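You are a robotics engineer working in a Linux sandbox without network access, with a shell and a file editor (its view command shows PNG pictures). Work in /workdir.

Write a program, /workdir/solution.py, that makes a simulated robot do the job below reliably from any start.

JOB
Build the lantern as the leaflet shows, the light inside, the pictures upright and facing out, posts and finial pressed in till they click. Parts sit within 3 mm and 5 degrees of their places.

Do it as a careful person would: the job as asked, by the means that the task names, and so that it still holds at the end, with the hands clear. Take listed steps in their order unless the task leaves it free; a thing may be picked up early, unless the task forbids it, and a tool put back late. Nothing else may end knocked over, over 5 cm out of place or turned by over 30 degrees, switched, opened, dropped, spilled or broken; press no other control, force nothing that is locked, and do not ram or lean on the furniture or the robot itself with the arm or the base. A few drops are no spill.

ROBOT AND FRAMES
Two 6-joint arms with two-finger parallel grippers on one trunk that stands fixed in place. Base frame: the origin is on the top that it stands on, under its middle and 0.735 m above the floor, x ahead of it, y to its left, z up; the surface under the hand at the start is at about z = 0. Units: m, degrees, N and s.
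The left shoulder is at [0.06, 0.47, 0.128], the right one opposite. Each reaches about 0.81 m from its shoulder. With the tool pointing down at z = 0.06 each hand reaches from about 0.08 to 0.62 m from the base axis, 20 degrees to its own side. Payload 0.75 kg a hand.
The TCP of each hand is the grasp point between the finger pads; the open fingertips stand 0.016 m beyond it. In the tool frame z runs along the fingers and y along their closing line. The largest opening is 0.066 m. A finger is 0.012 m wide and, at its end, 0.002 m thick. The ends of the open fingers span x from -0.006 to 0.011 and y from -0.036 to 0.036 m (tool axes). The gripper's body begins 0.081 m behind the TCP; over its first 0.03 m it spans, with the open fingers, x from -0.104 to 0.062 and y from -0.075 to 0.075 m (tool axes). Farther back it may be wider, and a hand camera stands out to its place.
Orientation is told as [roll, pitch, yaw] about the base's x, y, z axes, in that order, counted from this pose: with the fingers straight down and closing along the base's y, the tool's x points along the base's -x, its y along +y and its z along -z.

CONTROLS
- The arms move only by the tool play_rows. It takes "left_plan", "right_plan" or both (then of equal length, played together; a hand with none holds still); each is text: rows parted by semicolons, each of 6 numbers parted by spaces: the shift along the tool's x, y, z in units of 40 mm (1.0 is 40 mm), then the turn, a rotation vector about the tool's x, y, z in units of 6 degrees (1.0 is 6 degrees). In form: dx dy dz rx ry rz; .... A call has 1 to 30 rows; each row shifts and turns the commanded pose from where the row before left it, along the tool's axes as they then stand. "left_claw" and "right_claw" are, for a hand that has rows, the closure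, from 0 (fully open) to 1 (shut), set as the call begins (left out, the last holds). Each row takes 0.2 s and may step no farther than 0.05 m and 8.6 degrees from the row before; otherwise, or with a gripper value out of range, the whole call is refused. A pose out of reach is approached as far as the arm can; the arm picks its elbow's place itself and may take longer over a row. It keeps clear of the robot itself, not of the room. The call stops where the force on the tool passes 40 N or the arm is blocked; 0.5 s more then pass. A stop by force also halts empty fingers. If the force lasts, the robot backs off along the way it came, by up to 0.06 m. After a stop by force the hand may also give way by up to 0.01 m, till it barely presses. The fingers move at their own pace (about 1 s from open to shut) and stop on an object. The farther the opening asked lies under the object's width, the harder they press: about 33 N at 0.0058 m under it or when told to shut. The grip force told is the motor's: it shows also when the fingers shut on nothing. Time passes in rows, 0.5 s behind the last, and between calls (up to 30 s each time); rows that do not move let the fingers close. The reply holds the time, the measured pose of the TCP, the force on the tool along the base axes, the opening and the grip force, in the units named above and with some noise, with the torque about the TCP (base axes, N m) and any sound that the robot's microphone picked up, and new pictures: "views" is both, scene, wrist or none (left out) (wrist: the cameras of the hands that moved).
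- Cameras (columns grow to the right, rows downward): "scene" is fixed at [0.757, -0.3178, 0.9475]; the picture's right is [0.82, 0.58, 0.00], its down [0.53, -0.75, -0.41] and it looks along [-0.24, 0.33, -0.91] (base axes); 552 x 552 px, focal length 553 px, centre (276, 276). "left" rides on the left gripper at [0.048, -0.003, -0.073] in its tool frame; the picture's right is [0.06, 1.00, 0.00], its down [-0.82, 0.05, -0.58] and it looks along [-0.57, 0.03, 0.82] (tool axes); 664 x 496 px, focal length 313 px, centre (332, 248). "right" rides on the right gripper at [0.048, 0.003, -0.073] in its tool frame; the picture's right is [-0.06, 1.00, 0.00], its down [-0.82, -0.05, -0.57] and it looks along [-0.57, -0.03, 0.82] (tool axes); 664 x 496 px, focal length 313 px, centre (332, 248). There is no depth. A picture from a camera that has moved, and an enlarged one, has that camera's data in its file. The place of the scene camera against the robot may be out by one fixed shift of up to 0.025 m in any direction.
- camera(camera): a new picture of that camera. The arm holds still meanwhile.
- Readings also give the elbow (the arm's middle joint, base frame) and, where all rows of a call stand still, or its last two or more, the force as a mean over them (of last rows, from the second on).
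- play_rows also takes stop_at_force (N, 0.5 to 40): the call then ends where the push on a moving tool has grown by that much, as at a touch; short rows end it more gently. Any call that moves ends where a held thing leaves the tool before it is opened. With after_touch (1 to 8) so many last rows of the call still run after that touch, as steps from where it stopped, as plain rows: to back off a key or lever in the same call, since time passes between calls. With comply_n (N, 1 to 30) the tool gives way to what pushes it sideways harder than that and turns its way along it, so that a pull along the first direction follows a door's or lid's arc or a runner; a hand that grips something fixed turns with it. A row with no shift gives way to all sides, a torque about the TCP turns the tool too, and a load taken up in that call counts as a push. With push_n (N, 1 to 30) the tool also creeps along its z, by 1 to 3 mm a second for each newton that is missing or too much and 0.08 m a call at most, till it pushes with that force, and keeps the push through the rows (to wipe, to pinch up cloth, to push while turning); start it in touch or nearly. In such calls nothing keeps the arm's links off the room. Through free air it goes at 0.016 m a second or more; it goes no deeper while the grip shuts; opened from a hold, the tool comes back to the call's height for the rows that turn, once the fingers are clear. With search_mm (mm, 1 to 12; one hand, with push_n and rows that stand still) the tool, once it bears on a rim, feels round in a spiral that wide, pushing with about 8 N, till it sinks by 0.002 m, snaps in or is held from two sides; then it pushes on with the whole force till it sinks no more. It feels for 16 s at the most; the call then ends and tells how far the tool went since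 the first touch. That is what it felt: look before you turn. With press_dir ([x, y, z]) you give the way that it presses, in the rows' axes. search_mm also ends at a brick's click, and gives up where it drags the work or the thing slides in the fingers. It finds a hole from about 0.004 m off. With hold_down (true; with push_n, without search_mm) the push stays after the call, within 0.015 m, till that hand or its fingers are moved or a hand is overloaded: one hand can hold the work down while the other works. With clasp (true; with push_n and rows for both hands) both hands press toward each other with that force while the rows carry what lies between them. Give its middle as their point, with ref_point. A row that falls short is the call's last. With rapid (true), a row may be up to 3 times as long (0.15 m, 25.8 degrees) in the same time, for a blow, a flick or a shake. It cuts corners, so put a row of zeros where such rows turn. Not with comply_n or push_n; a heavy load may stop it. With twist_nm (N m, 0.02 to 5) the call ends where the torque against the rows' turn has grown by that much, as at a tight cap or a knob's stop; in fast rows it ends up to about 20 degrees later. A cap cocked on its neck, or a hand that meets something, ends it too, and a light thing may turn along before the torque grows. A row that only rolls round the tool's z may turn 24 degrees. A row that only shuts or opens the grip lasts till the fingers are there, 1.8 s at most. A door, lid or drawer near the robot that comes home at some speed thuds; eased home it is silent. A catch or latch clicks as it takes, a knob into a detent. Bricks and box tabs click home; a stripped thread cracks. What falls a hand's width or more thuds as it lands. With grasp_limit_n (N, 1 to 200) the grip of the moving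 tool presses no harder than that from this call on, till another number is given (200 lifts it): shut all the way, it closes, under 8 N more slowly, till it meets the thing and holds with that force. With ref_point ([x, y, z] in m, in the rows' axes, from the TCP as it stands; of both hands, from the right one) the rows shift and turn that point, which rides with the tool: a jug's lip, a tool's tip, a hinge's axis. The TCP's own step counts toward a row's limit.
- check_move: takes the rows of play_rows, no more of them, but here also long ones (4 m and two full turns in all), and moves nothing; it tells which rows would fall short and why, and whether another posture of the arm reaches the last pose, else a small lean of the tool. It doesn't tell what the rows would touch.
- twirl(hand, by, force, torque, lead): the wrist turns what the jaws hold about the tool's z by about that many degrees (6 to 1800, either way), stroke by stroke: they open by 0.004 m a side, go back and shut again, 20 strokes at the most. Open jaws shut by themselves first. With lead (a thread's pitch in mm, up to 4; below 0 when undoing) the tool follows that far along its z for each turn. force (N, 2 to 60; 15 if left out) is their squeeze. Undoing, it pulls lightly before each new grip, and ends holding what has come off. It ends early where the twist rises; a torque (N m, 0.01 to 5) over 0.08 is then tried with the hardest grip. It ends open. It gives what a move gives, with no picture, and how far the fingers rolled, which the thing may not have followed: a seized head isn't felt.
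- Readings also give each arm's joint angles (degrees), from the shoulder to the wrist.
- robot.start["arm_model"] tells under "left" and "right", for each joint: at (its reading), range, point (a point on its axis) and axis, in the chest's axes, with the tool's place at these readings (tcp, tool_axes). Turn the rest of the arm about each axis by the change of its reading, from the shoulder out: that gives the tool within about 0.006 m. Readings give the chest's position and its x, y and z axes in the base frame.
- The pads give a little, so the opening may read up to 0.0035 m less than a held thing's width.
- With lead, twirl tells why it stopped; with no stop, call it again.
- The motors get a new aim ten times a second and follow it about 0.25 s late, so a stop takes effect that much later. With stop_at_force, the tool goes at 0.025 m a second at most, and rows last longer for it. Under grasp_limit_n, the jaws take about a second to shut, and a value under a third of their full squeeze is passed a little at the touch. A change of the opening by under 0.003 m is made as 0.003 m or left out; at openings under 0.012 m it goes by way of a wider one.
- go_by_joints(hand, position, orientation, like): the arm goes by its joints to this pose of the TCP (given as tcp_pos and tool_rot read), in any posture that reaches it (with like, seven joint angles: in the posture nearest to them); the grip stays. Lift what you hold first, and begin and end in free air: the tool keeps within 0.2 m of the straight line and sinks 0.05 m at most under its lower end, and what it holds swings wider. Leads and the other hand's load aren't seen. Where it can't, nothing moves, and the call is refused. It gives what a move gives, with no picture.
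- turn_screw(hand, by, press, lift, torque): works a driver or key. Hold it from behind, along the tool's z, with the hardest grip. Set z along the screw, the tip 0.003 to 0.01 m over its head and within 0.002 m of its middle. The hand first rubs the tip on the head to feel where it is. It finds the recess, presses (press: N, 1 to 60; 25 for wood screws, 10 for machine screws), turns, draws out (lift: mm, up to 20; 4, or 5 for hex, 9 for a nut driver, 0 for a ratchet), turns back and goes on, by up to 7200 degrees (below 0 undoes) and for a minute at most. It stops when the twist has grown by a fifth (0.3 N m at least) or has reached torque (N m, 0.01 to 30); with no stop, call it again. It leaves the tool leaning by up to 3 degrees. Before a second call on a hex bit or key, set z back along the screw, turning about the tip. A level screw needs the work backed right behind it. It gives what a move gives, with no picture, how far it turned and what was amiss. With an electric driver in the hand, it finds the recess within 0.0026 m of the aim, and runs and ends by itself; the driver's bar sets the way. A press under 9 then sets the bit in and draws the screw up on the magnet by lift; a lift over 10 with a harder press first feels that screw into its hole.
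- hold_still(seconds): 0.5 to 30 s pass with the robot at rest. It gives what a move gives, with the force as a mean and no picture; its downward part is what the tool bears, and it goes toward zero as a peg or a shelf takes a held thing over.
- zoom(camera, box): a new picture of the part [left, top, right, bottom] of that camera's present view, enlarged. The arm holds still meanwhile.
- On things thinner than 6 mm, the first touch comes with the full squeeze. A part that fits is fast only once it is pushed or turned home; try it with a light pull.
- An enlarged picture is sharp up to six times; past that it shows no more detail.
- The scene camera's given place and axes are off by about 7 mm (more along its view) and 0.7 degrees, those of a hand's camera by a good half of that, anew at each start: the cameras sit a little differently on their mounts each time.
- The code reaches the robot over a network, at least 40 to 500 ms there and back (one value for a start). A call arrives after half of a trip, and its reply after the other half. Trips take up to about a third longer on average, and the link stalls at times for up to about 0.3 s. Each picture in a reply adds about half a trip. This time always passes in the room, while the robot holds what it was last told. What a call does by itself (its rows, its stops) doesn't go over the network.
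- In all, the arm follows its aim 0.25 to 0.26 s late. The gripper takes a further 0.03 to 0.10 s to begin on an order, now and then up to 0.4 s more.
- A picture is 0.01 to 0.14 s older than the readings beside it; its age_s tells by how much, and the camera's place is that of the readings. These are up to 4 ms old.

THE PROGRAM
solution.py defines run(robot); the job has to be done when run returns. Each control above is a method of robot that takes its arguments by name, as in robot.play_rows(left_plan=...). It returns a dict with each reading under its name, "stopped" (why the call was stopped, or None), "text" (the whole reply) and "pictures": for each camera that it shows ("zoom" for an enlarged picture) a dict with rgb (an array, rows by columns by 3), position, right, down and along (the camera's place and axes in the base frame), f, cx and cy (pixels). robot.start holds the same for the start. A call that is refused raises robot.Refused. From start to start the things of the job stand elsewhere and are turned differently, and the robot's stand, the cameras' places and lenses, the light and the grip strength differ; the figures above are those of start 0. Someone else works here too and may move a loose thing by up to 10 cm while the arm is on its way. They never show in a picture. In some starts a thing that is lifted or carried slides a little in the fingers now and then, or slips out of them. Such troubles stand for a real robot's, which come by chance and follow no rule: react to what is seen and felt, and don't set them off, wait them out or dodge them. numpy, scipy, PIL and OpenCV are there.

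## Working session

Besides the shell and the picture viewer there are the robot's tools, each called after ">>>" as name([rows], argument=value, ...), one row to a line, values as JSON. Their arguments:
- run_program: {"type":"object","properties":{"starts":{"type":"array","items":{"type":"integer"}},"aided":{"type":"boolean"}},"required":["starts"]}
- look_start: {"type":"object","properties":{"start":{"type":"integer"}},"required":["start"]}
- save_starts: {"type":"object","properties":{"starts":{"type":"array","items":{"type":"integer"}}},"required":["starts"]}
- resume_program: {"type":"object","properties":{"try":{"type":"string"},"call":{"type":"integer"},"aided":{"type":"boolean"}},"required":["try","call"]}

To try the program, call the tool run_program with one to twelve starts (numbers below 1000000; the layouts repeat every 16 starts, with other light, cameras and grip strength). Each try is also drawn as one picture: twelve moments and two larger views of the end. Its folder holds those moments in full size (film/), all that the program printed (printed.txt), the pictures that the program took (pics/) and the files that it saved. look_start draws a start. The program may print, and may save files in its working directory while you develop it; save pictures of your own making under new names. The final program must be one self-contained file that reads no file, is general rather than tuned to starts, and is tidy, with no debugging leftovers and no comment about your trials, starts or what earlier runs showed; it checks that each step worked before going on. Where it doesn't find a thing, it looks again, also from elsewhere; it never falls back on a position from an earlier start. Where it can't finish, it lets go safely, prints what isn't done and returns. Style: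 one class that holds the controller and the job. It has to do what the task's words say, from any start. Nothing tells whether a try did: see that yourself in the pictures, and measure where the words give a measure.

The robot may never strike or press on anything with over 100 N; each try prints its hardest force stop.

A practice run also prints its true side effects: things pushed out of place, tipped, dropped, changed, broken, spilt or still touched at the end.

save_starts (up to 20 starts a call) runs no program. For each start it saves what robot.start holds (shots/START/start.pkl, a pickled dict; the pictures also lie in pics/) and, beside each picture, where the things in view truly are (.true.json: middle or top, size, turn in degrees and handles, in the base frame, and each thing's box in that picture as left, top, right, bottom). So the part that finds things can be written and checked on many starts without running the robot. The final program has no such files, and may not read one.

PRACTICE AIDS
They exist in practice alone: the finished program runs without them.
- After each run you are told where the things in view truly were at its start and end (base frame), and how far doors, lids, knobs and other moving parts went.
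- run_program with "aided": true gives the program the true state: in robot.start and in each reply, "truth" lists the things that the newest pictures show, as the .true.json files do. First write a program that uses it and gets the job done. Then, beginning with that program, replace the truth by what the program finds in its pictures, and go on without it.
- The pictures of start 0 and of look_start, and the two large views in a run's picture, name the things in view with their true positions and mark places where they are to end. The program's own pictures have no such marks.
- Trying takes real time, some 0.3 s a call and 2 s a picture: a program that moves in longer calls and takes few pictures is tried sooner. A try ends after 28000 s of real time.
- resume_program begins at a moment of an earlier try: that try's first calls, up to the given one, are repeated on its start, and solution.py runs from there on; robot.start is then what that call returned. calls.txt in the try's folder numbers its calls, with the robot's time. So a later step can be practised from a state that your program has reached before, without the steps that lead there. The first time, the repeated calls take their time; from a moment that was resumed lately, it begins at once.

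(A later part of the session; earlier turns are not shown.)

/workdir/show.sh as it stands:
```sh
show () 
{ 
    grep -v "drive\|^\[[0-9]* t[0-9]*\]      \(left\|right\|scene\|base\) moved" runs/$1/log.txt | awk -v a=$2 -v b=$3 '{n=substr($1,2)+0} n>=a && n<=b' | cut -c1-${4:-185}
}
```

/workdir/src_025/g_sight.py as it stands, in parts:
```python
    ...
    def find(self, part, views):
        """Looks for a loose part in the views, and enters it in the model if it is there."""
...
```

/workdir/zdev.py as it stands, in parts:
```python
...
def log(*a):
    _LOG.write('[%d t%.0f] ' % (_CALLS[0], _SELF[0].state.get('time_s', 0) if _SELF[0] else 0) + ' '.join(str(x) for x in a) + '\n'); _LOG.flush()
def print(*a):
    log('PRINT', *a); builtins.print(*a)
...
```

>>> run_program(starts=[140,141,142,143,144,146,147,148,149,150,151,152])

```text
start 140: the program ran to its end; ended at 1107 s after 647 calls; force stops 0; side effects: none; picture: runs/038_start140/film.png
truly, at the start (base frame, m): light puck middle [0.376, 0.109, 0.028], turned -75.0 degrees; picture panel middle [0.557, 0.058, 0.051], turned 90.0 degrees; picture panel middle [0.557, 0.16, 0.051], turned 90.0 degrees; picture panel middle [0.472, 0.058, 0.051], turned 90.0 degrees; picture panel middle [0.472, 0.16, 0.051], turned 90.0 degrees; lantern roof middle [0.479, -0.364, 0.03], turned -70.0 degrees; corner post middle [0.555, -0.195, 0.061], turned 90.0 degrees; corner post middle [0.555, -0.265, 0.061], turned 90.0 degrees; corner post middle [0.477, -0.195, 0.061], turned 90.0 degrees; corner post middle [0.477, -0.265, 0.061], turned 90.0 degrees; finial middle [0.609, 0.111, 0.02], turned -106.0 degrees; leaflet middle [0.187, -0.064, 0.133], turned 93.0 degrees; lantern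 base middle [0.47, -0.07, 0.02], turned 90.0 degrees; lantern kit board middle [0.47, -0.07, 0.013], turned 90.0 degrees
truly, at the end (base frame, m): picture panel middle [0.469, -0.034, 0.069], turned -180.0 degrees; picture panel middle [0.507, -0.072, 0.069], turned 91.0 degrees; picture panel middle [0.431, -0.072, 0.069], turned -90.0 degrees; lantern roof middle [0.469, -0.073, 0.128], turned 90.0 degrees; corner post middle [0.431, -0.034, 0.068], turned -180.0 degrees; corner post middle [0.431, -0.11, 0.068], turned 91.0 degrees; corner post middle [0.507, -0.034, 0.068], turned 0.0 degrees; corner post middle [0.507, -0.11, 0.068], turned -179.0 degrees; finial middle [0.469, -0.073, 0.156], turned -160.0 degrees
The lantern is built.
real 2087 s, cpu 259 s

start 141: the program ran to its end; ended at 1078 s after 717 calls; force stops 0; side effects: none; picture: runs/038_start141/film.png
truly, at the start (base frame, m): light puck middle [0.582, -0.079, 0.028], turned -105.0 degrees; picture panel middle [0.557, 0.058, 0.051], turned 90.0 degrees; picture panel middle [0.557, 0.16, 0.051], turned 90.0 degrees; picture panel middle [0.472, 0.058, 0.051], turned 90.0 degrees; picture panel middle [0.472, 0.16, 0.051], turned 90.0 degrees; lantern roof middle [0.374, -0.223, 0.03], turned 10.0 degrees; corner post middle [0.555, -0.195, 0.061], turned 90.0 degrees; corner post middle [0.555, -0.265, 0.061], turned 90.0 degrees; corner post middle [0.477, -0.195, 0.061], turned 90.0 degrees; corner post middle [0.477, -0.265, 0.061], turned 90.0 degrees; finial middle [0.526, 0.107, 0.02], turned -78.0 degrees; leaflet middle [0.18, -0.089, 0.133], turned 91.0 degrees; lantern base middle [0.47, -0.07, 0.02], turned 90.0 degrees; lantern kit board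 middle [0.47, -0.07, 0.013], turned 90.0 degrees
truly, at the end (base frame, m): picture panel middle [0.469, -0.115, 0.069], turned 5.0 degrees; picture panel middle [0.462, -0.039, 0.069], turned -175.0 degrees; picture panel middle [0.504, -0.074, 0.069], turned 95.0 degrees; lantern roof middle [0.465, -0.077, 0.128], turned -85.0 degrees; corner post middle [0.507, -0.111, 0.068], turned 95.0 degrees; corner post middle [0.431, -0.118, 0.068], turned 94.0 degrees; corner post middle [0.501, -0.036, 0.068], turned 95.0 degrees; corner post middle [0.425, -0.042, 0.068], turned -86.0 degrees; finial middle [0.465, -0.077, 0.156], turned 100.0 degrees
Setback: the puck is not where it was.
Setback: no grip brings the finial to its place.
The lantern is built.
real 2047 s, cpu 278 s

start 142: the program ran to its end; ended at 1104 s after 595 calls; force stops 0; side effects: none; picture: runs/038_start142/film.png
truly, at the start (base frame, m): light puck middle [0.399, 0.12, 0.028], turned -9.0 degrees; picture panel middle [0.557, 0.058, 0.051], turned 90.0 degrees; picture panel middle [0.557, 0.16, 0.051], turned 90.0 degrees; picture panel middle [0.472, 0.058, 0.051], turned 90.0 degrees; picture panel middle [0.472, 0.16, 0.051], turned 90.0 degrees; lantern roof middle [0.362, -0.251, 0.03], turned 1.0 degrees; corner post middle [0.555, -0.195, 0.061], turned 90.0 degrees; corner post middle [0.555, -0.265, 0.061], turned 90.0 degrees; corner post middle [0.477, -0.195, 0.061], turned 90.0 degrees; corner post middle [0.477, -0.265, 0.061], turned 90.0 degrees; finial middle [0.505, 0.242, 0.011], turned 94.0 degrees; leaflet middle [0.187, -0.071, 0.133], turned 87.0 degrees; lantern base middle [0.47, -0.07, 0.02], turned 90.0 degrees; lantern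 kit board middle [0.47, -0.07, 0.013], turned 90.0 degrees
truly, at the end (base frame, m): picture panel middle [0.507, -0.071, 0.069], turned 90.0 degrees; picture panel middle [0.468, -0.109, 0.069], turned 0.0 degrees; picture panel middle [0.43, -0.071, 0.069], turned -90.0 degrees; lantern roof middle [0.468, -0.07, 0.128], turned -90.0 degrees; corner post middle [0.43, -0.033, 0.068], turned 180.0 degrees; corner post middle [0.431, -0.109, 0.068], turned 90.0 degrees; corner post middle [0.506, -0.033, 0.068], turned 90.0 degrees; corner post middle [0.507, -0.109, 0.068], turned 90.0 degrees; finial middle [0.468, -0.07, 0.156], turned 149.0 degrees
The lantern is built.
real 1991 s, cpu 222 s

start 143: the program ran to its end; ended at 1084 s after 651 calls; force stops 0; side effects: none; picture: runs/038_start143/film.png
truly, at the start (base frame, m): light puck middle [0.631, -0.028, 0.024], turned -178.0 degrees; picture panel middle [0.557, 0.058, 0.051], turned 90.0 degrees; picture panel middle [0.557, 0.16, 0.051], turned 90.0 degrees; picture panel middle [0.472, 0.058, 0.051], turned 90.0 degrees; picture panel middle [0.472, 0.16, 0.051], turned 90.0 degrees; lantern roof middle [0.522, -0.352, 0.03], turned -16.0 degrees; corner post middle [0.555, -0.195, 0.061], turned 90.0 degrees; corner post middle [0.555, -0.265, 0.061], turned 90.0 degrees; corner post middle [0.477, -0.195, 0.061], turned 90.0 degrees; corner post middle [0.477, -0.265, 0.061], turned 90.0 degrees; finial middle [0.561, 0.225, 0.02], turned -155.0 degrees; leaflet middle [0.178, -0.08, 0.133], turned 95.0 degrees; lantern base middle [0.47, -0.07, 0.02], turned 90.0 degrees; lantern kit board middle [0.47, -0.07, 0.013], turned 90.0 degrees
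truly, at the end (base frame, m): picture panel middle [0.465, -0.039, 0.069], turned -179.0 degrees; picture panel middle [0.503, -0.077, 0.069], turned 91.0 degrees; lantern roof middle [0.465, -0.077, 0.128], turned 91.0 degrees; corner post middle [0.504, -0.114, 0.068], turned 92.0 degrees; corner post middle [0.428, -0.116, 0.068], turned 91.0 degrees; corner post middle [0.503, -0.038, 0.068], turned 91.0 degrees; corner post middle [0.427, -0.04, 0.068], turned -89.0 degrees; finial middle [0.465, -0.077, 0.156], turned 95.0 degrees
Setback: no grip brings the finial to its place.
Setback: no grip brings the finial to its place.
The lantern is built.
real 2072 s, cpu 256 s

start 144: the program ran to its end; ended at 1009 s after 693 calls; force stops 0; side effects: none; picture: runs/038_start144/film.png
truly, at the start (base frame, m): light puck middle [0.58, -0.067, 0.028], turned 23.0 degrees; picture panel middle [0.557, 0.058, 0.051], turned 90.0 degrees; picture panel middle [0.557, 0.16, 0.051], turned 90.0 degrees; picture panel middle [0.472, 0.058, 0.051], turned 90.0 degrees; picture panel middle [0.472, 0.16, 0.051], turned 90.0 degrees; lantern roof middle [0.389, -0.36, 0.03], turned -33.0 degrees; corner post middle [0.555, -0.195, 0.061], turned 90.0 degrees; corner post middle [0.555, -0.265, 0.061], turned 90.0 degrees; corner post middle [0.477, -0.195, 0.061], turned 90.0 degrees; corner post middle [0.477, -0.265, 0.061], turned 90.0 degrees; finial middle [0.479, 0.244, 0.012], turned 75.0 degrees; leaflet middle [0.2, -0.1, 0.133], turned 90.0 degrees; lantern base middle [0.47, -0.07, 0.02], turned 90.0 degrees; lantern kit board middle [0.47, -0.07, 0.013], turned 90.0 degrees
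truly, at the end (base frame, m): picture panel middle [0.506, -0.068, 0.069], turned 93.0 degrees; picture panel middle [0.467, -0.032, 0.069], turned -177.0 degrees; lantern roof middle [0.468, -0.07, 0.128], turned 93.0 degrees; corner post middle [0.429, -0.033, 0.068], turned -178.0 degrees; corner post middle [0.432, -0.109, 0.068], turned 93.0 degrees; corner post middle [0.505, -0.03, 0.068], turned 93.0 degrees; corner post middle [0.508, -0.106, 0.068], turned -178.0 degrees; finial middle [0.468, -0.07, 0.156], turned 169.0 degrees; leaflet middle [0.2, -0.1, 0.133], turned 90.0 degrees
The lantern is built.
real 1960 s, cpu 257 s

start 146: the program ran to its end; ended at 1053 s after 615 calls; force stops 0; side effects: none; picture: runs/038_start146/film.png
truly, at the start (base frame, m): light puck middle [0.638, -0.032, 0.023], turned -43.0 degrees; picture panel middle [0.557, 0.058, 0.051], turned 90.0 degrees; picture panel middle [0.557, 0.16, 0.051], turned 90.0 degrees; picture panel middle [0.472, 0.058, 0.051], turned 90.0 degrees; picture panel middle [0.472, 0.16, 0.051], turned 90.0 degrees; lantern roof middle [0.38, -0.265, 0.03], turned 90.0 degrees; corner post middle [0.555, -0.195, 0.061], turned 90.0 degrees; corner post middle [0.555, -0.265, 0.061], turned 90.0 degrees; corner post middle [0.477, -0.195, 0.061], turned 90.0 degrees; corner post middle [0.477, -0.265, 0.061], turned 90.0 degrees; finial middle [0.337, 0.089, 0.02], turned -74.0 degrees; leaflet middle [0.166, -0.08, 0.133], turned 92.0 degrees; lantern base middle [0.47, -0.07, 0.02], turned 90.0 degrees; lantern kit board middle [0.47, -0.07, 0.013], turned 90.0 degrees
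truly, at the end (base frame, m): picture panel middle [0.505, -0.068, 0.069], turned 91.0 degrees; lantern roof middle [0.467, -0.07, 0.128], turned -89.0 degrees; corner post middle [0.506, -0.106, 0.068], turned 91.0 degrees; corner post middle [0.43, -0.108, 0.068], turned 91.0 degrees; corner post middle [0.505, -0.03, 0.068], turned 91.0 degrees; corner post middle [0.429, -0.032, 0.068], turned -89.0 degrees; finial middle [0.467, -0.07, 0.156], turned 164.0 degrees
The lantern is built.
real 1905 s, cpu 202 s

start 147: the program ran to its end; ended at 1024 s after 641 calls; force stops 0; side effects: none; picture: runs/038_start147/film.png
truly, at the start (base frame, m): light puck middle [0.592, -0.068, 0.028], turned 162.0 degrees; picture panel middle [0.557, 0.058, 0.051], turned 90.0 degrees; picture panel middle [0.557, 0.16, 0.051], turned 90.0 degrees; picture panel middle [0.472, 0.058, 0.051], turned 90.0 degrees; picture panel middle [0.472, 0.16, 0.051], turned 90.0 degrees; lantern roof middle [0.498, -0.361, 0.03], turned -155.0 degrees; corner post middle [0.555, -0.195, 0.061], turned 90.0 degrees; corner post middle [0.555, -0.265, 0.061], turned 90.0 degrees; corner post middle [0.477, -0.195, 0.061], turned 90.0 degrees; corner post middle [0.477, -0.265, 0.061], turned 90.0 degrees; finial middle [0.393, 0.225, 0.02], turned 132.0 degrees
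truly, at the end (base frame, m): picture panel middle [0.506, -0.068, 0.069], turned 91.0 degrees; picture panel middle [0.468, -0.031, 0.069], turned -179.0 degrees; lantern roof middle [0.468, -0.068, 0.128], turned 1.0 degrees; corner post middle [0.43, -0.031, 0.068], turned -179.0 degrees; corner post middle [0.506, -0.03, 0.068], turned 1.0 degrees; corner post middle [0.507, -0.106, 0.068], turned 91.0 degrees; finial middle [0.468, -0.068, 0.156], turned 163.0 degrees
truly, parts that move: flat order box right back ear turns from 90 (shut) to 0 (open) degrees: 0 at the start, 0 to 0 on the way, 0 at the end; flat order box right side turns from 90 (shut) to 0 (open) degrees: 0 at the start, 0 to 0 on the way, 0 at the end
The lantern is built.
real 1897 s, cpu 216 s

start 148: the program ran to its end; ended at 1192 s after 644 calls; force stops 0; side effects: none; picture: runs/038_start148/film.png
truly, at the start (base frame, m): light puck middle [0.595, 0.002, 0.028], turned -98.0 degrees; picture panel middle [0.557, 0.108, 0.051], turned 90.0 degrees; picture panel middle [0.557, 0.21, 0.051], turned 90.0 degrees; picture panel middle [0.472, 0.108, 0.051], turned 90.0 degrees; picture panel middle [0.472, 0.21, 0.051], turned 90.0 degrees; lantern roof middle [0.452, -0.312, 0.03], turned -33.0 degrees; corner post middle [0.555, -0.145, 0.061], turned 90.0 degrees; corner post middle [0.555, -0.215, 0.061], turned 90.0 degrees; corner post middle [0.477, -0.145, 0.061], turned 90.0 degrees; corner post middle [0.477, -0.215, 0.061], turned 90.0 degrees; finial middle [0.39, -0.06, 0.02], turned -25.0 degrees
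truly, at the end (base frame, m): picture panel middle [0.467, 0.014, 0.069], turned 179.0 degrees; picture panel middle [0.504, -0.024, 0.069], turned 89.0 degrees; picture panel middle [0.466, -0.061, 0.069], turned -1.0 degrees; picture panel middle [0.428, -0.023, 0.069], turned -91.0 degrees; lantern roof middle [0.466, -0.023, 0.128], turned 89.0 degrees; corner post middle [0.504, -0.062, 0.068], turned 89.0 degrees; corner post middle [0.428, -0.061, 0.068], turned 89.0 degrees; corner post middle [0.505, 0.014, 0.068], turned 90.0 degrees; corner post middle [0.429, 0.015, 0.068], turned 89.0 degrees; finial middle [0.466, -0.023, 0.156], turned -110.0 degrees
The lantern is built.
real 2092 s, cpu 271 s

start 149: the program ran to its end; ended at 1012 s after 666 calls; force stops 0; side effects: none; picture: runs/038_start149/film.png
truly, at the start (base frame, m): light puck middle [0.333, -0.216, 0.028], turned -173.0 degrees; picture panel middle [0.557, 0.008, 0.051], turned 90.0 degrees; picture panel middle [0.557, 0.11, 0.051], turned 90.0 degrees; picture panel middle [0.472, 0.008, 0.051], turned 90.0 degrees; picture panel middle [0.472, 0.11, 0.051], turned 90.0 degrees; lantern roof middle [0.38, -0.315, 0.03], turned 90.0 degrees; corner post middle [0.555, -0.245, 0.061], turned 90.0 degrees; corner post middle [0.555, -0.315, 0.061], turned 90.0 degrees; corner post middle [0.477, -0.245, 0.061], turned 90.0 degrees; corner post middle [0.477, -0.315, 0.061], turned 90.0 degrees; finial middle [0.322, 0.038, 0.02], turned 127.0 degrees; lantern base middle [0.47, -0.12, 0.02], turned 90.0 degrees; leaflet middle [0.174, -0.099, 0.133], turned 89.0 degrees; lantern kit board middle [0.47, -0.12, 0.013], turned 90.0 degrees
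truly, at the end (base frame, m): picture panel middle [0.506, -0.122, 0.069], turned 90.0 degrees; picture panel middle [0.43, -0.121, 0.069], turned -90.0 degrees; picture panel middle [0.468, -0.083, 0.069], turned 180.0 degrees; picture panel middle [0.468, -0.159, 0.069], turned 0.0 degrees; lantern roof middle [0.468, -0.122, 0.128], turned 0.0 degrees; corner post middle [0.506, -0.159, 0.068], turned 90.0 degrees; corner post middle [0.43, -0.159, 0.068], turned 90.0 degrees; corner post middle [0.506, -0.083, 0.068], turned 0.0 degrees; corner post middle [0.43, -0.083, 0.068], turned 0.0 degrees; finial middle [0.468, -0.122, 0.156], turned 167.0 degrees; lantern base middle [0.468, -0.121, 0.02], turned 90.0 degrees; lantern kit board middle [0.47, -0.12, 0.013], turned 90.0 degrees
The lantern is built.
real 1948 s, cpu 237 s

start 150: the program ran to its end; ended at 1258 s after 722 calls; force stops 1, the hardest at 40 N; side effects: none; picture: runs/038_start150/film.png
truly, at the start (base frame, m): light puck middle [0.538, -0.259, 0.028], turned -43.0 degrees; picture panel middle [0.557, 0.158, 0.051], turned 90.0 degrees; picture panel middle [0.557, 0.26, 0.051], turned 90.0 degrees; picture panel middle [0.472, 0.158, 0.051], turned 90.0 degrees; picture panel middle [0.472, 0.26, 0.051], turned 90.0 degrees; lantern roof middle [0.373, -0.098, 0.03], turned -95.0 degrees; corner post middle [0.555, -0.095, 0.061], turned 90.0 degrees; corner post middle [0.555, -0.165, 0.061], turned 90.0 degrees; corner post middle [0.477, -0.095, 0.061], turned 90.0 degrees; corner post middle [0.477, -0.165, 0.061], turned 90.0 degrees; finial middle [0.601, 0.217, 0.02], turned 65.0 degrees; leaflet middle [0.177, 0.01, 0.133], turned 88.0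 degrees; lantern base middle [0.47, 0.03, 0.02], turned 90.0 degrees; lantern kit board middle [0.47, 0.03, 0.013], turned 90.0 degrees
truly, at the end (base frame, m): picture panel middle [0.499, 0.036, 0.069], turned 93.0 degrees; lantern roof middle [0.461, 0.034, 0.128], turned -177.0 degrees; corner post middle [0.422, 0.069, 0.068], turned -177.0 degrees; corner post middle [0.426, -0.007, 0.068], turned -177.0 degrees; corner post middle [0.498, 0.073, 0.068], turned -177.0 degrees; corner post middle [0.502, -0.002, 0.068], turned 4.0 degrees; finial middle [0.461, 0.034, 0.156], turned 159.0 degrees
Setback: the finial has not clicked.
The lantern is built.
real 2217 s, cpu 256 s

start 151: the program ran to its end; ended at 1065 s after 628 calls; force stops 0; side effects: none; picture: runs/038_start151/film.png
truly, at the start (base frame, m): light puck middle [0.638, -0.24, 0.023], turned -171.0 degrees; picture panel middle [0.557, 0.058, 0.051], turned 90.0 degrees; picture panel middle [0.557, 0.16, 0.051], turned 90.0 degrees; picture panel middle [0.472, 0.058, 0.051], turned 90.0 degrees; picture panel middle [0.472, 0.16, 0.051], turned 90.0 degrees; lantern roof middle [0.376, -0.231, 0.03], turned 75.0 degrees; corner post middle [0.555, -0.195, 0.061], turned 90.0 degrees; corner post middle [0.555, -0.265, 0.061], turned 90.0 degrees; corner post middle [0.477, -0.195, 0.061], turned 90.0 degrees; corner post middle [0.477, -0.265, 0.061], turned 90.0 degrees; finial middle [0.462, 0.254, 0.009], turned 36.0 degrees; leaflet middle [0.185, -0.066, 0.133], turned 86.0 degrees; lantern base middle [0.47, -0.07, 0.02], turned 90.0 degrees; lantern kit board middle [0.47, -0.07, 0.013], turned 90.0 degrees
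truly, at the end (base frame, m): picture panel middle [0.502, -0.068, 0.069], turned 90.0 degrees; picture panel middle [0.464, -0.03, 0.069], turned -180.0 degrees; lantern roof middle [0.465, -0.068, 0.128], turned -180.0 degrees; corner post middle [0.426, -0.03, 0.068], turned -180.0 degrees; corner post middle [0.426, -0.106, 0.068], turned 90.0 degrees; corner post middle [0.502, -0.029, 0.068], turned 1.0 degrees; corner post middle [0.502, -0.105, 0.068], turned -179.0 degrees; finial middle [0.465, -0.068, 0.156], turned -147.0 degrees
The lantern is built.
real 1943 s, cpu 228 s

start 152: the program ran to its end; ended at 937 s after 614 calls; force stops 0; side effects: none; picture: runs/038_start152/film.png
truly, at the start (base frame, m): light puck middle [0.522, -0.355, 0.028], turned -38.0 degrees; picture panel middle [0.557, 0.058, 0.051], turned 90.0 degrees; picture panel middle [0.557, 0.16, 0.051], turned 90.0 degrees; picture panel middle [0.472, 0.058, 0.051], turned 90.0 degrees; picture panel middle [0.472, 0.16, 0.051], turned 90.0 degrees; lantern roof middle [0.38, -0.265, 0.03], turned 90.0 degrees; corner post middle [0.555, -0.195, 0.061], turned 90.0 degrees; corner post middle [0.555, -0.265, 0.061], turned 90.0 degrees; corner post middle [0.477, -0.195, 0.061], turned 90.0 degrees; corner post middle [0.477, -0.265, 0.061], turned 90.0 degrees; finial middle [0.421, -0.149, 0.02], turned -98.0 degrees; leaflet middle [0.162, -0.059, 0.133], turned 89.0 degrees; lantern base middle [0.47, -0.07, 0.02], turned 90.0 degrees; lantern kit board middle [0.47, -0.07, 0.013], turned 90.0 degrees
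truly, at the end (base frame, m): picture panel middle [0.465, -0.033, 0.069], turned -178.0 degrees; picture panel middle [0.504, -0.071, 0.069], turned 92.0 degrees; picture panel middle [0.466, -0.109, 0.069], turned 1.0 degrees; picture panel middle [0.428, -0.072, 0.069], turned -88.0 degrees; lantern roof middle [0.465, -0.072, 0.128], turned -89.0 degrees; corner post middle [0.505, -0.108, 0.068], turned 92.0 degrees; corner post middle [0.429, -0.11, 0.068], turned 91.0 degrees; corner post middle [0.503, -0.032, 0.068], turned 1.0 degrees; corner post middle [0.427, -0.034, 0.068], turned -89.0 degrees; finial middle [0.465, -0.072, 0.156], turned -108.0 degrees
The lantern is built.
real 1904 s, cpu 278 s
```

```bash
cd /workdir; cp -r src src_038; . ./show.sh; cat drift.py | head -20; python3 drift.py 038_start141 2>&1 | tail -30; for r in 143; do n=$(grep "Setback: no grip" runs/038_start$r/log.txt | head -1 | sed 's/^\[\([0-9]*\) .*/\1/'); show 038_start$r $((n-3)) $((n+60)) 150; done
```

```text
import re,sys
for r in sys.argv[1:]:
    last=None; act=''; out=[]; part=''
    for l in open('runs/%s/log.txt'%r):
        m=re.search(r'INSTALL (\w+)',l)
        if m: part=m.group(1)
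        m=re.search(r'> (press|let_go|land|glide)',l)
        if m and m.group(1) not in act: act+=m.group(1)+','
        m=re.search(r'base moved \((\S+) (\S+) \S+ \| \S+ \S+ (\S+)\)',l)
        if m:
            d=[float(x) for x in m.groups()]
            if (d[0]**2+d[1]**2)**.5>.7 or abs(d[2])>.7: out.append('%s %s %s%s'%(l.split()[0][1:],part,act,d))
            act=''
    print(r,'; '.join(out))
038_start141 160 post press,let_go,glide,[0.7, -1.1, 0.9]; 213 post press,let_go,glide,[-2.0, -3.8, -0.1]; 257 post land,press,[-0.7, -0.8, 0.8]; 270 post press,let_go,glide,[-1.4, -1.2, 0.7]; 324 post press,let_go,glide,[-0.6, -0.6, 0.1]; 386 panel land,[-0.3, -0.8, 0.7]; 442 panel land,[0.4, 1.0, 0.9]; 563 panel land,[0.3, 0.7, 0.7]; 678 finial press,let_go,glide,[0.6, -0.6, 0.0]
[552 t897]   claw left 0.0 -> 16.4 33.0
[552 t897] > glide left [558.3 228.7 66.4 | z 0.12 0.05 -0.99 y -0.90 -0.42 -0.13] step=0.008
[555 t899] measure #107 left:0.94/161 scene 0.91/236 lantern 0.00/0
[555 t899]      finial moved (2.2 0.1 -0.0 | -0.0 -1.2 -0.0) sd (0.3 0.2 0.6 | 0.0 1.5 0.6) sup 0.95/60 [558.3 231.5 56.2 | z 0.43 -0.90 -0.01 y 0.90 
[555 t899]   plan finial None
[555 t899] PRINT Setback: no grip brings the finial to its place.
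[555 t899] > recover
[555 t899] > glide left [558.1 228.6 103.2 | z 0.12 0.05 -0.99 y -0.90 -0.43 -0.13] step=0.008
[556 t913] > travel right [359.9 -470.1 258.1 | z 0.00 0.00 -1.00 y 0.00 1.00 0.00]
[559 t925] glance base 0.99/194
[559 t925] CHECKPOINT finial 559
[559 t925] =========== INSTALL finial [0.0 0.0 118.0 | z 0.00 0.00 1.00 y 0.00 1.00 0.00]
[559 t925]   plan finial None
[559 t925] PRINT Setback: no grip brings the finial to its place.
[559 t925] > recover
[559 t925] > glide left [558.8 228.3 142.1 | z 0.13 0.04 -0.99 y -0.90 -0.42 -0.14] step=0.008
[560 t937] > travel right [359.9 -470.1 258.1 | z 0.00 0.00 -1.00 y 0.00 1.00 0.00]
[562 t939] glance base 0.99/195
[562 t939] CHECKPOINT finial 562
[562 t939] =========== INSTALL finial [0.0 0.0 118.0 | z 0.00 0.00 1.00 y 0.00 1.00 0.00]
[562 t939]   plan finial left 3.0 
[562 t939] > carry left [0.0 0.0 118.0 | z -0.00 0.00 1.00 y 0.97 -0.26 -0.00]
[562 t939] > watch right [465.9 -74.8 156.1] [[467.4 -62.8 182.4 | z -0.12 -0.99 0.02 y -0.99 0.12 -0.00],[467.5 -62.8 158.4 | z -0.12 -0.99 0.02 y -0
[562 t939] > travel right [432.5 -183.3 205.1 | z 0.18 0.90 -0.40 y 0.21 0.37 0.91]
[565 t949] measure #108 right:0.95/182 scene 0.00/0 lantern 0.96/141
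[565 t949] > travel left [467.4 -62.8 182.4 | z -0.12 -0.99 0.02 y -0.99 0.12 -0.00]
[569 t956] measure #109 left:0.94/160 right:0.98/236 scene 0.96/335 lantern 0.98/292
[569 t956]      finial moved (0.4 -0.1 -0.5 | 0.0 -0.7 -0.0) sd (0.2 0.1 0.2 | 0.0 0.9 0.5) sup 0.94/107 [466.6 -76.5 179.3 | z -0.01 -0.02 1.00 y 0.9
[569 t956]    carry (1.9 1.5 32.2 | -0.0 1.1 -0.0)
[569 t956] > enter left [[0.0 0.0 131.0 | z -0.00 0.00 1.00 y 0.97 -0.26 -0.00],[0.0 0.0 129.0 | z -0.00 0.00 1.00 y 0.97 -0.26 -0.00],[0.0 0.0 127.0 
[569 t956] > land left [467.0 -62.9 161.9 | z -0.12 -0.99 0.03 y -0.99 0.12 -0.00]
[573 t962] measure #110 left:0.93/159 right:0.93/262 scene 0.98/345 lantern 0.96/332
[573 t962]      finial moved (0.0 0.1 -0.1 | 0.0 -0.0 -0.1) sd (0.2 0.1 0.2 | 0.0 0.9 0.5) sup 0.94/110 [464.9 -75.4 160.8 | z 0.00 0.00 1.00 y 0.97 -
[573 t962]    MISS (1.3 -0.4 0.7 | -0.3 -0.1 0.3)
[573 t962] > land left [467.1 -63.0 161.8 | z -0.12 -0.99 0.03 y -0.99 0.12 -0.01]
[577 t968] measure #111 left:0.91/168 right:0.94/254 scene 0.97/350 lantern 0.97/342
[577 t968]      finial moved (-0.1 -0.0 -0.2 | -0.0 -0.3 -0.0) sd (0.2 0.2 0.3 | 0.0 0.9 0.5) sup 0.93/109 [465.7 -72.6 159.8 | z -0.00 -0.01 1.00 y 0
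[577 t968]    MISS (-1.6 -0.4 -0.3 | -0.1 0.5 -0.1)
[577 t968] > land left [467.1 -63.1 161.9 | z -0.12 -0.99 0.04 y -0.99 0.12 -0.01]
[581 t974] measure #112 left:0.91/162 right:0.93/257 scene 0.97/345 lantern 0.96/341
[581 t974]      finial moved (-0.0 -0.0 0.0 | -0.0 0.0 0.0) sd (0.2 0.1 0.2 | 0.0 0.9 0.5) sup 0.95/110 [465.6 -73.9 159.5 | z 0.00 0.00 1.00 y 0.97 -
[581 t974]    MISS (-0.4 -0.2 -0.6 | -0.2 -0.2 -0.2)
[581 t974] > land left [467.1 -63.1 161.9 | z -0.12 -0.99 0.04 y -0.99 0.12 -0.01] [[467.1 -63.1 159.9 | z -0.12 -0.99 0.04 y -0.99 0.12 -0.01],[467.1
[582 t982] > press left [2]
[587 t984] measure #113 left:0.94/155 right:0.96/246 scene 0.98/357 lantern 0.99/359
[587 t984]      finial moved (0.0 -0.0 0.1 | -0.0 0.0 0.1) sd (0.2 0.2 0.3 | 0.0 1.1 0.6) sup 0.95/92 [466.0 -74.7 151.1 | z -0.01 0.01 1.00 y 0.97 -0
[587 t984]    IN (0.1 0.1 4.1 | 0.3 -0.2 0.1)
[587 t984] > press left [6]
[592 t990] measure #114 left:0.96/153 right:0.96/250 scene 0.94/357 lantern 0.94/361
[592 t990]      finial moved (0.0 -0.0 0.0 | -0.0 -0.2 0.1) sd (0.2 0.2 0.3 | 0.0 1.1 0.6) sup 0.95/91 [466.6 -75.2 151.1 | z -0.01 0.00 1.00 y 0.97 -
[592 t990]    IN (0.1 0.3 4.0 | 0.3 -0.1 -0.0)
[592 t990] > press left [12]
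[597 t995] measure #115 left:0.90/157 right:0.96/242 scene 0.91/359 lantern 0.91/360
[597 t995]      finial moved (0.0 0.0 0.0 | -0.0 -0.0 0.0) sd (0.2 0.2 0.3 | 0.0 1.1 0.6) sup 0.92/93 [467.1 -75.8 151.0 | z -0.00 0.00 1.00 y 0.97 -0
[597 t995]    IN (0.1 0.4 3.9 | 0.2 0.0 0.0)
[597 t995] > press left [18]
[602 t1001] measure #116 left:0.89/156 right:0.96/244 scene 0.92/361 lantern 0.92/362
[602 t1001]      finial moved (-0.0 -0.0 -0.0 | -0.0 -0.0 0.1) sd (0.2 0.2 0.3 | 0.0 1.0 0.6) sup 0.91/91 [467.2 -76.1 151.1 | z -0.00 0.00 1.00 y 0.9
[602 t1001]    IN (0.1 0.3 4.0 | -0.0 -0.1 0.4)
[602 t1001] > press left range(12, 21, 4)
[606 t1010] > let_go left base
[608 t1012]   claw left 30.0 -> 30.4 0.0
[608 t1012] > glide left [473.2 -26.4 151.3 | z -0.09 -0.99 0.04 y -1.00 0.09 0.01]
[612 t1014] measure #117 left:0.97/200 right:0.99/223 scene 0.93/389 lantern 0.93/532
[612 t1014]      finial moved (-0.1 0.1 1.2 | 0.1 -0.2 0.0) sd (0.2 0.2 0.1 | 0.9 0.7 0.0) sup 0.97/103 [467.9 -77.2 148.2 | z -0.00 -0.00 1.00 y 0.97
[612 t1014]    SEATED (-0.0 -0.1 1.2 | 0.2 0.2 0.0)
[612 t1014] > press_home finial
[612 t1014] > reach_for right finial [5.2 -5.2 30.0 | z -0.24 0.24 -0.94 y 0.71 0.71 -0.00]
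[612 t1014] > travel left [359.9 469.9 258.1 | z 0.00 0.00 -1.00 y 0.00 1.00 0.00]
[615 t1028]   claw right 34.0 -> 33.0 0.1
[615 t1028] > travel right [450.0 -88.2 214.7 | z 0.29 0.18 -0.94 y 0.52 -0.85 0.00]
```

```bash
cd /workdir && . ./show.sh; n=$(grep "Setback" runs/038_start150/log.txt | head -1 | sed 's/^\[\([0-9]*\) .*/\1/'); show 038_start150 $((n-48)) $((n+45)) 150 | grep -v "glide\|travel"
```

```text
[628 t1105] measure #122 left:0.96/362 right:0.96/338 scene 0.83/250 lantern 0.88/373
[628 t1105]      finial moved (-0.1 -0.0 -0.1 | -0.1 -0.3 -0.1) sd (0.2 0.2 0.2 | 0.6 0.8 0.3) sup 0.94/100 [462.9 30.5 159.1 | z 0.00 -0.00 1.00 y 0.
[628 t1105]    MISS (0.6 -1.2 -0.9 | 0.0 0.3 0.2)
[628 t1105] > land left [458.6 39.6 177.4 | z 0.28 -0.44 -0.86 y -0.86 -0.52 -0.02]
[632 t1110] measure #123 left:0.95/355 right:0.95/335 scene 0.84/246 lantern 0.89/369
[632 t1110]      finial moved (-0.1 -0.0 0.1 | -0.0 -0.2 -0.0) sd (0.2 0.2 0.2 | 0.6 0.7 0.3) sup 0.92/101 [464.0 30.7 162.5 | z -0.00 -0.00 1.00 y 0.
[632 t1110]    MISS (1.0 -0.1 2.6 | 0.2 -0.0 -0.0)
[632 t1110] > land left [458.6 39.7 177.4 | z 0.28 -0.44 -0.85 y -0.86 -0.52 -0.02]
[636 t1115] measure #124 left:0.97/364 right:0.96/336 scene 0.85/258 lantern 0.89/375
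[636 t1115]      finial moved (0.0 0.0 -0.1 | 0.1 -0.1 0.0) sd (0.2 0.2 0.2 | 0.6 0.8 0.3) sup 0.94/101 [463.1 31.3 160.4 | z -0.00 0.00 1.00 y 0.86 0
[636 t1115]    MISS (0.0 -0.6 0.4 | 0.0 -0.0 -0.1)
[636 t1115] > land left [458.7 39.7 177.3 | z 0.28 -0.44 -0.85 y -0.86 -0.52 -0.01] [[458.7 39.7 175.3 | z 0.28 -0.44 -0.85 y -0.86 -0.52 -0.01],[458.
[637 t1122] > press left [2]
[642 t1124] measure #125 left:0.98/354 right:0.99/317 scene 0.85/252 lantern 0.91/380
[642 t1124]      finial moved (0.1 -0.1 -0.0 | 0.3 0.2 0.2) sd (0.2 0.2 0.2 | 0.6 0.9 0.4) sup 0.92/90 [463.5 31.6 148.2 | z -0.01 -0.00 1.00 y 0.85 0
[642 t1124]    IN (-0.0 0.0 1.3 | 0.4 -0.0 0.3)
[642 t1124] > press left range(12, 21, 4)
[646 t1132] > let_go left base
[648 t1134]   claw left 30.0 -> 30.6 0.0
[652 t1136]    WIDE left 1 0.78
[652 t1136] measure #126 left:0.94/310 right:0.95/300 scene 0.91/345 lantern 0.93/509
[652 t1136]      finial moved (0.0 -0.1 1.2 | 0.5 -0.2 0.0) sd (0.2 0.2 0.1 | 0.7 0.6 0.0) sup 0.97/104 [462.1 33.2 148.1 | z -0.00 -0.01 1.00 y 0.85 
[652 t1136]    SEATED (0.1 -0.0 1.2 | 0.4 0.3 0.0)
[652 t1136] > press_home finial
[652 t1136] > reach_for left finial [-9.0 -0.0 29.1 | z 0.50 0.00 -0.87 y -0.00 -1.00 0.00]
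[653 t1145]   claw left 34.0 -> 34.5 0.0
[656 t1146] measure #127 left:0.96/283 scene 0.91/346 lantern 0.90/341
[656 t1146]      finial moved (-0.3 -0.1 0.5 | 0.5 -0.6 -0.0) sd (0.4 0.2 0.8 | 1.0 0.9 0.0) sup 0.98/48 [461.8 33.3 147.4 | z -0.01 -0.01 1.00 y 0.85
[659 t1150] measure #128 left:0.98/270 scene 0.90/283 lantern 0.91/320
[659 t1150]      finial moved (-0.0 0.1 -0.1 | -0.2 -0.2 -0.0) sd (0.3 0.2 0.5 | 0.8 0.7 0.0) sup 1.00/42 [461.7 33.4 147.3 | z -0.02 -0.00 1.00 y 0.8
[662 t1156]   claw left 0.0 -> 13.6 33.3
[662 t1156] > press left [10,20,26,31]
[668 t1164] CALL play_rows stopped in row 3 (left hand): the force on the tool passed its limit at 40 N (the readings are from after the stop); the co
[671 t1168]   claw left 30.0 -> 30.1 0.0
[675 t1170] measure #129 left:0.95/311 right:0.95/305 scene 0.92/345 lantern 0.94/523
[675 t1170]      finial moved (0.2 -0.2 1.1 | 0.6 -0.3 -0.0) sd (0.2 0.2 0.1 | 0.7 0.6 0.0) sup 0.97/104 [461.3 34.2 148.1 | z -0.01 -0.01 1.00 y 0.86
[675 t1170]    SEATED (0.3 0.1 1.1 | 0.6 0.3 -0.0)
[675 t1170] PRINT Setback: the finial has not clicked.
[675 t1170] > recover
[678 t1186] glance base 0.99/214
[678 t1186] CHECKPOINT finial 678
[678 t1186] =========== INSTALL finial [0.0 0.0 118.0 | z 0.00 0.00 1.00 y 0.00 1.00 0.00]
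[681 t1186] measure #130 left:0.94/87 right:0.99/55 scene 0.92/358 lantern 0.90/282
[681 t1186]      finial moved (-0.0 -0.2 0.6 | 0.3 -0.6 -0.0) sd (0.5 0.3 1.3 | 0.9 0.9 0.0) sup 0.97/37 [461.2 34.2 147.5 | z -0.01 -0.00 1.00 y 0.86
[681 t1186]    SEATED (0.2 -0.1 0.6 | 0.6 -0.0 -0.0)
[681 t1186] > press_home finial
[681 t1186] > reach_for left finial [-8.3 -3.5 29.1 | z 0.46 0.19 -0.87 y 0.38 -0.92 0.00]
[682 t1193]   claw left 34.0 -> 34.3 0.1
[686 t1205] measure #131 left:0.97/342 scene 0.92/372 lantern 0.91/375
[686 t1205]      finial moved (-0.1 -0.2 0.4 | 0.4 -0.7 0.0) sd (0.3 0.2 0.7 | 1.0 0.9 0.0) sup 0.94/48 [461.2 34.0 147.4 | z -0.01 -0.01 1.00 y 0.86 
[689 t1208] measure #132 left:0.96/336 scene 0.91/331 lantern 0.91/360
[689 t1208]      finial moved (-0.0 -0.0 -0.1 | -0.2 -0.2 -0.0) sd (0.2 0.2 0.5 | 0.7 0.7 0.0) sup 0.90/51 [461.1 33.9 147.2 | z -0.02 -0.00 1.00 y 0.
[694 t1218]   claw left 0.0 -> 13.6 32.6
[694 t1218] > press left [10,20,26,31]
[698 t1223] CALL play_rows None {'heard': 'snap'} []
[700 t1226]   claw left 30.0 -> 29.7 0.0
[704 t1228] measure #133 left:0.96/340 right:1.00/55 scene 0.92/354 lantern 0.91/366
[704 t1228]      finial moved (-0.1 -0.0 -0.1 | 0.3 -0.5 0.0) sd (0.3 0.2 0.7 | 0.8 0.8 0.0) sup 0.89/54 [460.8 36.5 146.8 | z -0.01 -0.00 1.00 y 0.84
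[704 t1228] > recover
[708 t1247] > recover
[712 t1253] glance puck 0.00/0
[713 t1253] glance post 0.94/8
[714 t1253] glance post 0.84/3
[715 t1253] glance post 0.75/16
[716 t1253] glance post 1.00/2
[717 t1253] glance panel 0.96/25
[718 t1253] glance panel 0.00/0
[719 t1253] glance panel 0.00/0
[720 t1253] glance panel 0.00/0
```

```bash
cd /workdir && python3 - <<'E'
import glob,re
from collections import Counter
C=Counter(); multi=[]
for f in sorted(glob.glob('runs/0[23]*/log.txt')):
    if int(f[5:8])<28: continue
    L=open(f).read().split('\n'); part=None; seq=[]
    for i,l in enumerate(L):
        m=re.search(r'INSTALL (\w+)',l)
        if m: part=m.group(1)
        m=re.match(r'\[(\d+) .*> press \w+ (.*)',l)
        if m: c0=int(m.group(1)); arg=m.group(2)
        m=re.match(r'\[(\d+) .*CALL play_rows (.*)',l)
        if m and ('snap' in l or 'passed its limit' in l) and part in('finial','post'):
            k=int(m.group(1))-c0
            lv=eval(arg) if 'range' in arg else (10,20,26,31,36,44) if arg.startswith('[10,20') else eval(arg)
            lv=list(lv); ev=('snap' if 'snap' in l else '')+('STOP' if 'passed' in l else '')
            C[part,'home' if arg.startswith('[10,20') else 'grip',lv[k-1] if 0<k<=len(lv) else -1,ev]+=1
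            if ev=='STOP': multi.append((f[5:-8],part))
for k in sorted(C): print(k,C[k])
print(multi)
E
```

```text
('finial', 'grip', -1, 'snap') 1
('finial', 'grip', 12, 'snap') 7
('finial', 'grip', 16, 'snap') 18
('finial', 'grip', 20, 'snap') 14
('finial', 'home', 10, 'snap') 2
('finial', 'home', 20, 'snap') 21
('finial', 'home', 26, 'snap') 19
('finial', 'home', 31, 'snap') 8
('finial', 'home', 31, 'snapSTOP') 1
('finial', 'home', 36, 'STOP') 2
('finial', 'home', 36, 'snap') 2
('finial', 'home', 36, 'snapSTOP') 1
('finial', 'home', 44, 'STOP') 2
('finial', 'home', 44, 'snapSTOP') 2
('post', 'grip', 12, 'snap') 43
('post', 'grip', 16, 'snap') 79
('post', 'grip', 20, 'snap') 88
('post', 'grip', 24, 'snap') 98
('post', 'grip', 28, 'snap') 79
('post', 'grip', 32, 'snap') 16
('post', 'grip', 32, 'snapSTOP') 1
('post', 'home', 10, 'snap') 1
('post', 'home', 20, 'snap') 10
('post', 'home', 26, 'snap') 6
[('029_start55', 'finial'), ('035_start116', 'finial'), ('035_start119', 'finial'), ('038_start150', 'finial')]
```

```bash
cd /workdir && for r in 029_start55 035_start116 035_start119 038_start150; do echo $r $(grep -c "> press_home finial" runs/$r/log.txt) $(grep -c "has not clicked" runs/$r/log.txt) $(grep "PRINT" runs/$r/log.txt | tail -1); done; echo; grep -h "Setback" runs/03[5-8]*/log.txt runs/037*/printed.txt | sed 's/.*Setback: //' | cut -c1-70 | sort | uniq -c | sort -rn; echo; python3 - <<'E'
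import glob,re,numpy as np
for b in ('035','036','038'):
    n=[];w=0;low=[]
    for f in sorted(glob.glob('runs/%s*/log.txt'%b)):
        s=open(f).read(); n.append(s.count('MISS')); w+=len(re.findall(r'WIDE (left|right)',s))
        if b=='038':
            for l in s.split('\n'):
                if 'measure #' in l:
                    for a,x,y in re.findall(r'(left|right):(\S+)/(\d+)',l):
                        if float(x)<0.72: low.append((f[14:17],l[:110]))
    print(b,'rehearsals/run',np.mean(n).round(1),'wide tool locks',w)
print(*low,sep='\n')
E
```

```text
029_start55 2 1 [677 t1124] PRINT real 1799 s, cpu 156 s
035_start116 2 1 [695 t1033] PRINT real 1689 s, cpu 218 s
035_start119 2 1 [701 t1354] PRINT real 1858 s, cpu 182 s
038_start150 2 1 [722 t1253] PRINT real 2217 s, cpu 256 s

      8 no grip brings the finial to its place.
      4 the panel caught on a post.
      4 the fingers missed the puck.
      3 the finial is not where it was.
      3 the finial has not clicked.
      3 the base is not where it was.
      2 no grip brings the puck to its place.
      1 the roof is not where it was.
      1 the right arm was stopped in row 7 (right hand): the held thing left t
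      1 the right arm was stopped in row 30 (right hand): the held thing left 
      1 the puck is not where it was.
      1 the left arm was stopped in row 1 (right hand): the held thing left th

035 rehearsals/run 26.6 wide tool locks 15
036 rehearsals/run 25.5 wide tool locks 8
038 rehearsals/run 26.0 wide tool locks 59
('141', '[636 t943] measure #125 left:0.71/219 scene 0.90/345 lantern 1.00/35')
('141', '[647 t957] measure #127 left:0.68/183 scene 0.88/331 lantern 1.00/35')
('141', '[658 t998] measure #129 left:0.79/218 right:0.66/277 scene 0.95/392 lantern 0.86/325')
('148', '[608 t1134] measure #120 left:0.71/248 right:0.79/334 scene 0.91/336 lantern 0.94/366')
('151', '[593 t1011] measure #116 left:0.89/237 right:0.66/215 scene 0.96/354 lantern 0.83/308')
('151', '[597 t1016] measure #117 left:0.85/236 right:0.64/249 scene 0.96/335 lantern 0.82/332')
('151', '[603 t1026] measure #118 left:0.83/232 right:0.71/213 scene 0.88/337 lantern 0.83/307')
```

```bash
cd /workdir && python3 - <<'E'
import glob,re
for f in sorted(glob.glob('runs/03[05-8]*/log.txt')):
    s=open(f).read(); i=s.find('INSTALL finial')
    if i<0: continue
    t=s[i:]; ins=re.findall(r'IN \((\S+) (\S+) (\S+)',t); ng=t.count('no grip')
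    if ng or (ins and float(ins[-1][2])>2.2):
        print(f[5:-8],'L%d'%(int(f[14:-8])%16),'nogrip',ng,'IN',[x[2] for x in ins],'plans',re.findall(r'plan finial (.*)',t))
        print('     ',re.findall(r'> take (\w+) finial (.*)',t)[-1], re.findall(r'claw \w+ 0.0.*\n(?:.*\n){1,7}?.*finial moved (\(.*?\))',t)[:2])
E
```

```text
030_start61 L13 nogrip 1 IN ['2.0'] plans ['left 8.5 ', 'None', 'left 2.7 ']
      ('left', '[-11.9 1.6 5.5 | z 0.99 -0.13 -0.00 y -0.13 -0.99 -0.00]') ['(0.4 0.1 -0.3 | -0.0 -0.1 -0.1)']
030_start63 L15 nogrip 1 IN ['3.8', '3.4', '1.2'] plans ['left 6.2 ', 'None', 'left 3.2 ']
      ('left', '[-12.0 0.0 5.5 | z 1.00 -0.00 -0.00 y -0.00 -1.00 -0.00]') ['(1.3 0.1 -0.3 | 0.0 -1.8 -0.8)']
030_start65 L1 nogrip 0 IN ['2.4'] plans ['right 5.2 ', 'right 5.1 relay', 'right 1.9 ', 'right 0.8 ']
      ('right', '[-9.0 -1.2 17.6 | z 0.50 0.07 -0.87 y 0.13 -0.99 0.00]') ['(0.3 -0.1 -0.3 | 0.0 -0.7 -0.1)', '(0.2 -0.2 0.5 | 0.1 0.1 0.0)']
035_start109 L13 nogrip 1 IN ['1.9'] plans ['left 8.0 ', 'None', 'left 2.7 ']
      ('left', '[-11.9 1.6 5.5 | z 0.99 -0.13 -0.00 y -0.13 -0.99 0.00]') ['(0.2 0.1 -0.2 | -0.0 -0.6 -0.1)']
035_start111 L15 nogrip 1 IN ['2.7'] plans ['left 6.3 ', 'None', 'left 3.1 ']
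      ('left', '[-11.9 -1.6 5.5 | z 0.99 0.13 -0.00 y 0.13 -0.99 0.00]') ['(0.5 0.1 -0.1 | -0.0 -2.2 -0.4)']
038_start141 L13 nogrip 1 IN ['1.2'] plans ['left 8.1 ', 'None', 'left 2.6 ']
      ('left', '[-11.9 1.6 5.5 | z 0.99 -0.13 -0.00 y -0.13 -0.99 0.00]') ['(0.4 0.0 0.2 | -0.0 -0.0 -0.2)']
038_start143 L15 nogrip 2 IN ['4.1', '4.0', '3.9', '4.0'] plans ['left 6.1 ', 'None', 'None', 'left 3.0 ']
      ('left', '[-11.9 -1.6 5.5 | z 0.99 0.13 0.00 y 0.13 -0.99 -0.00]') ['(2.2 0.1 -0.0 | -0.0 -1.2 -0.0)']
```

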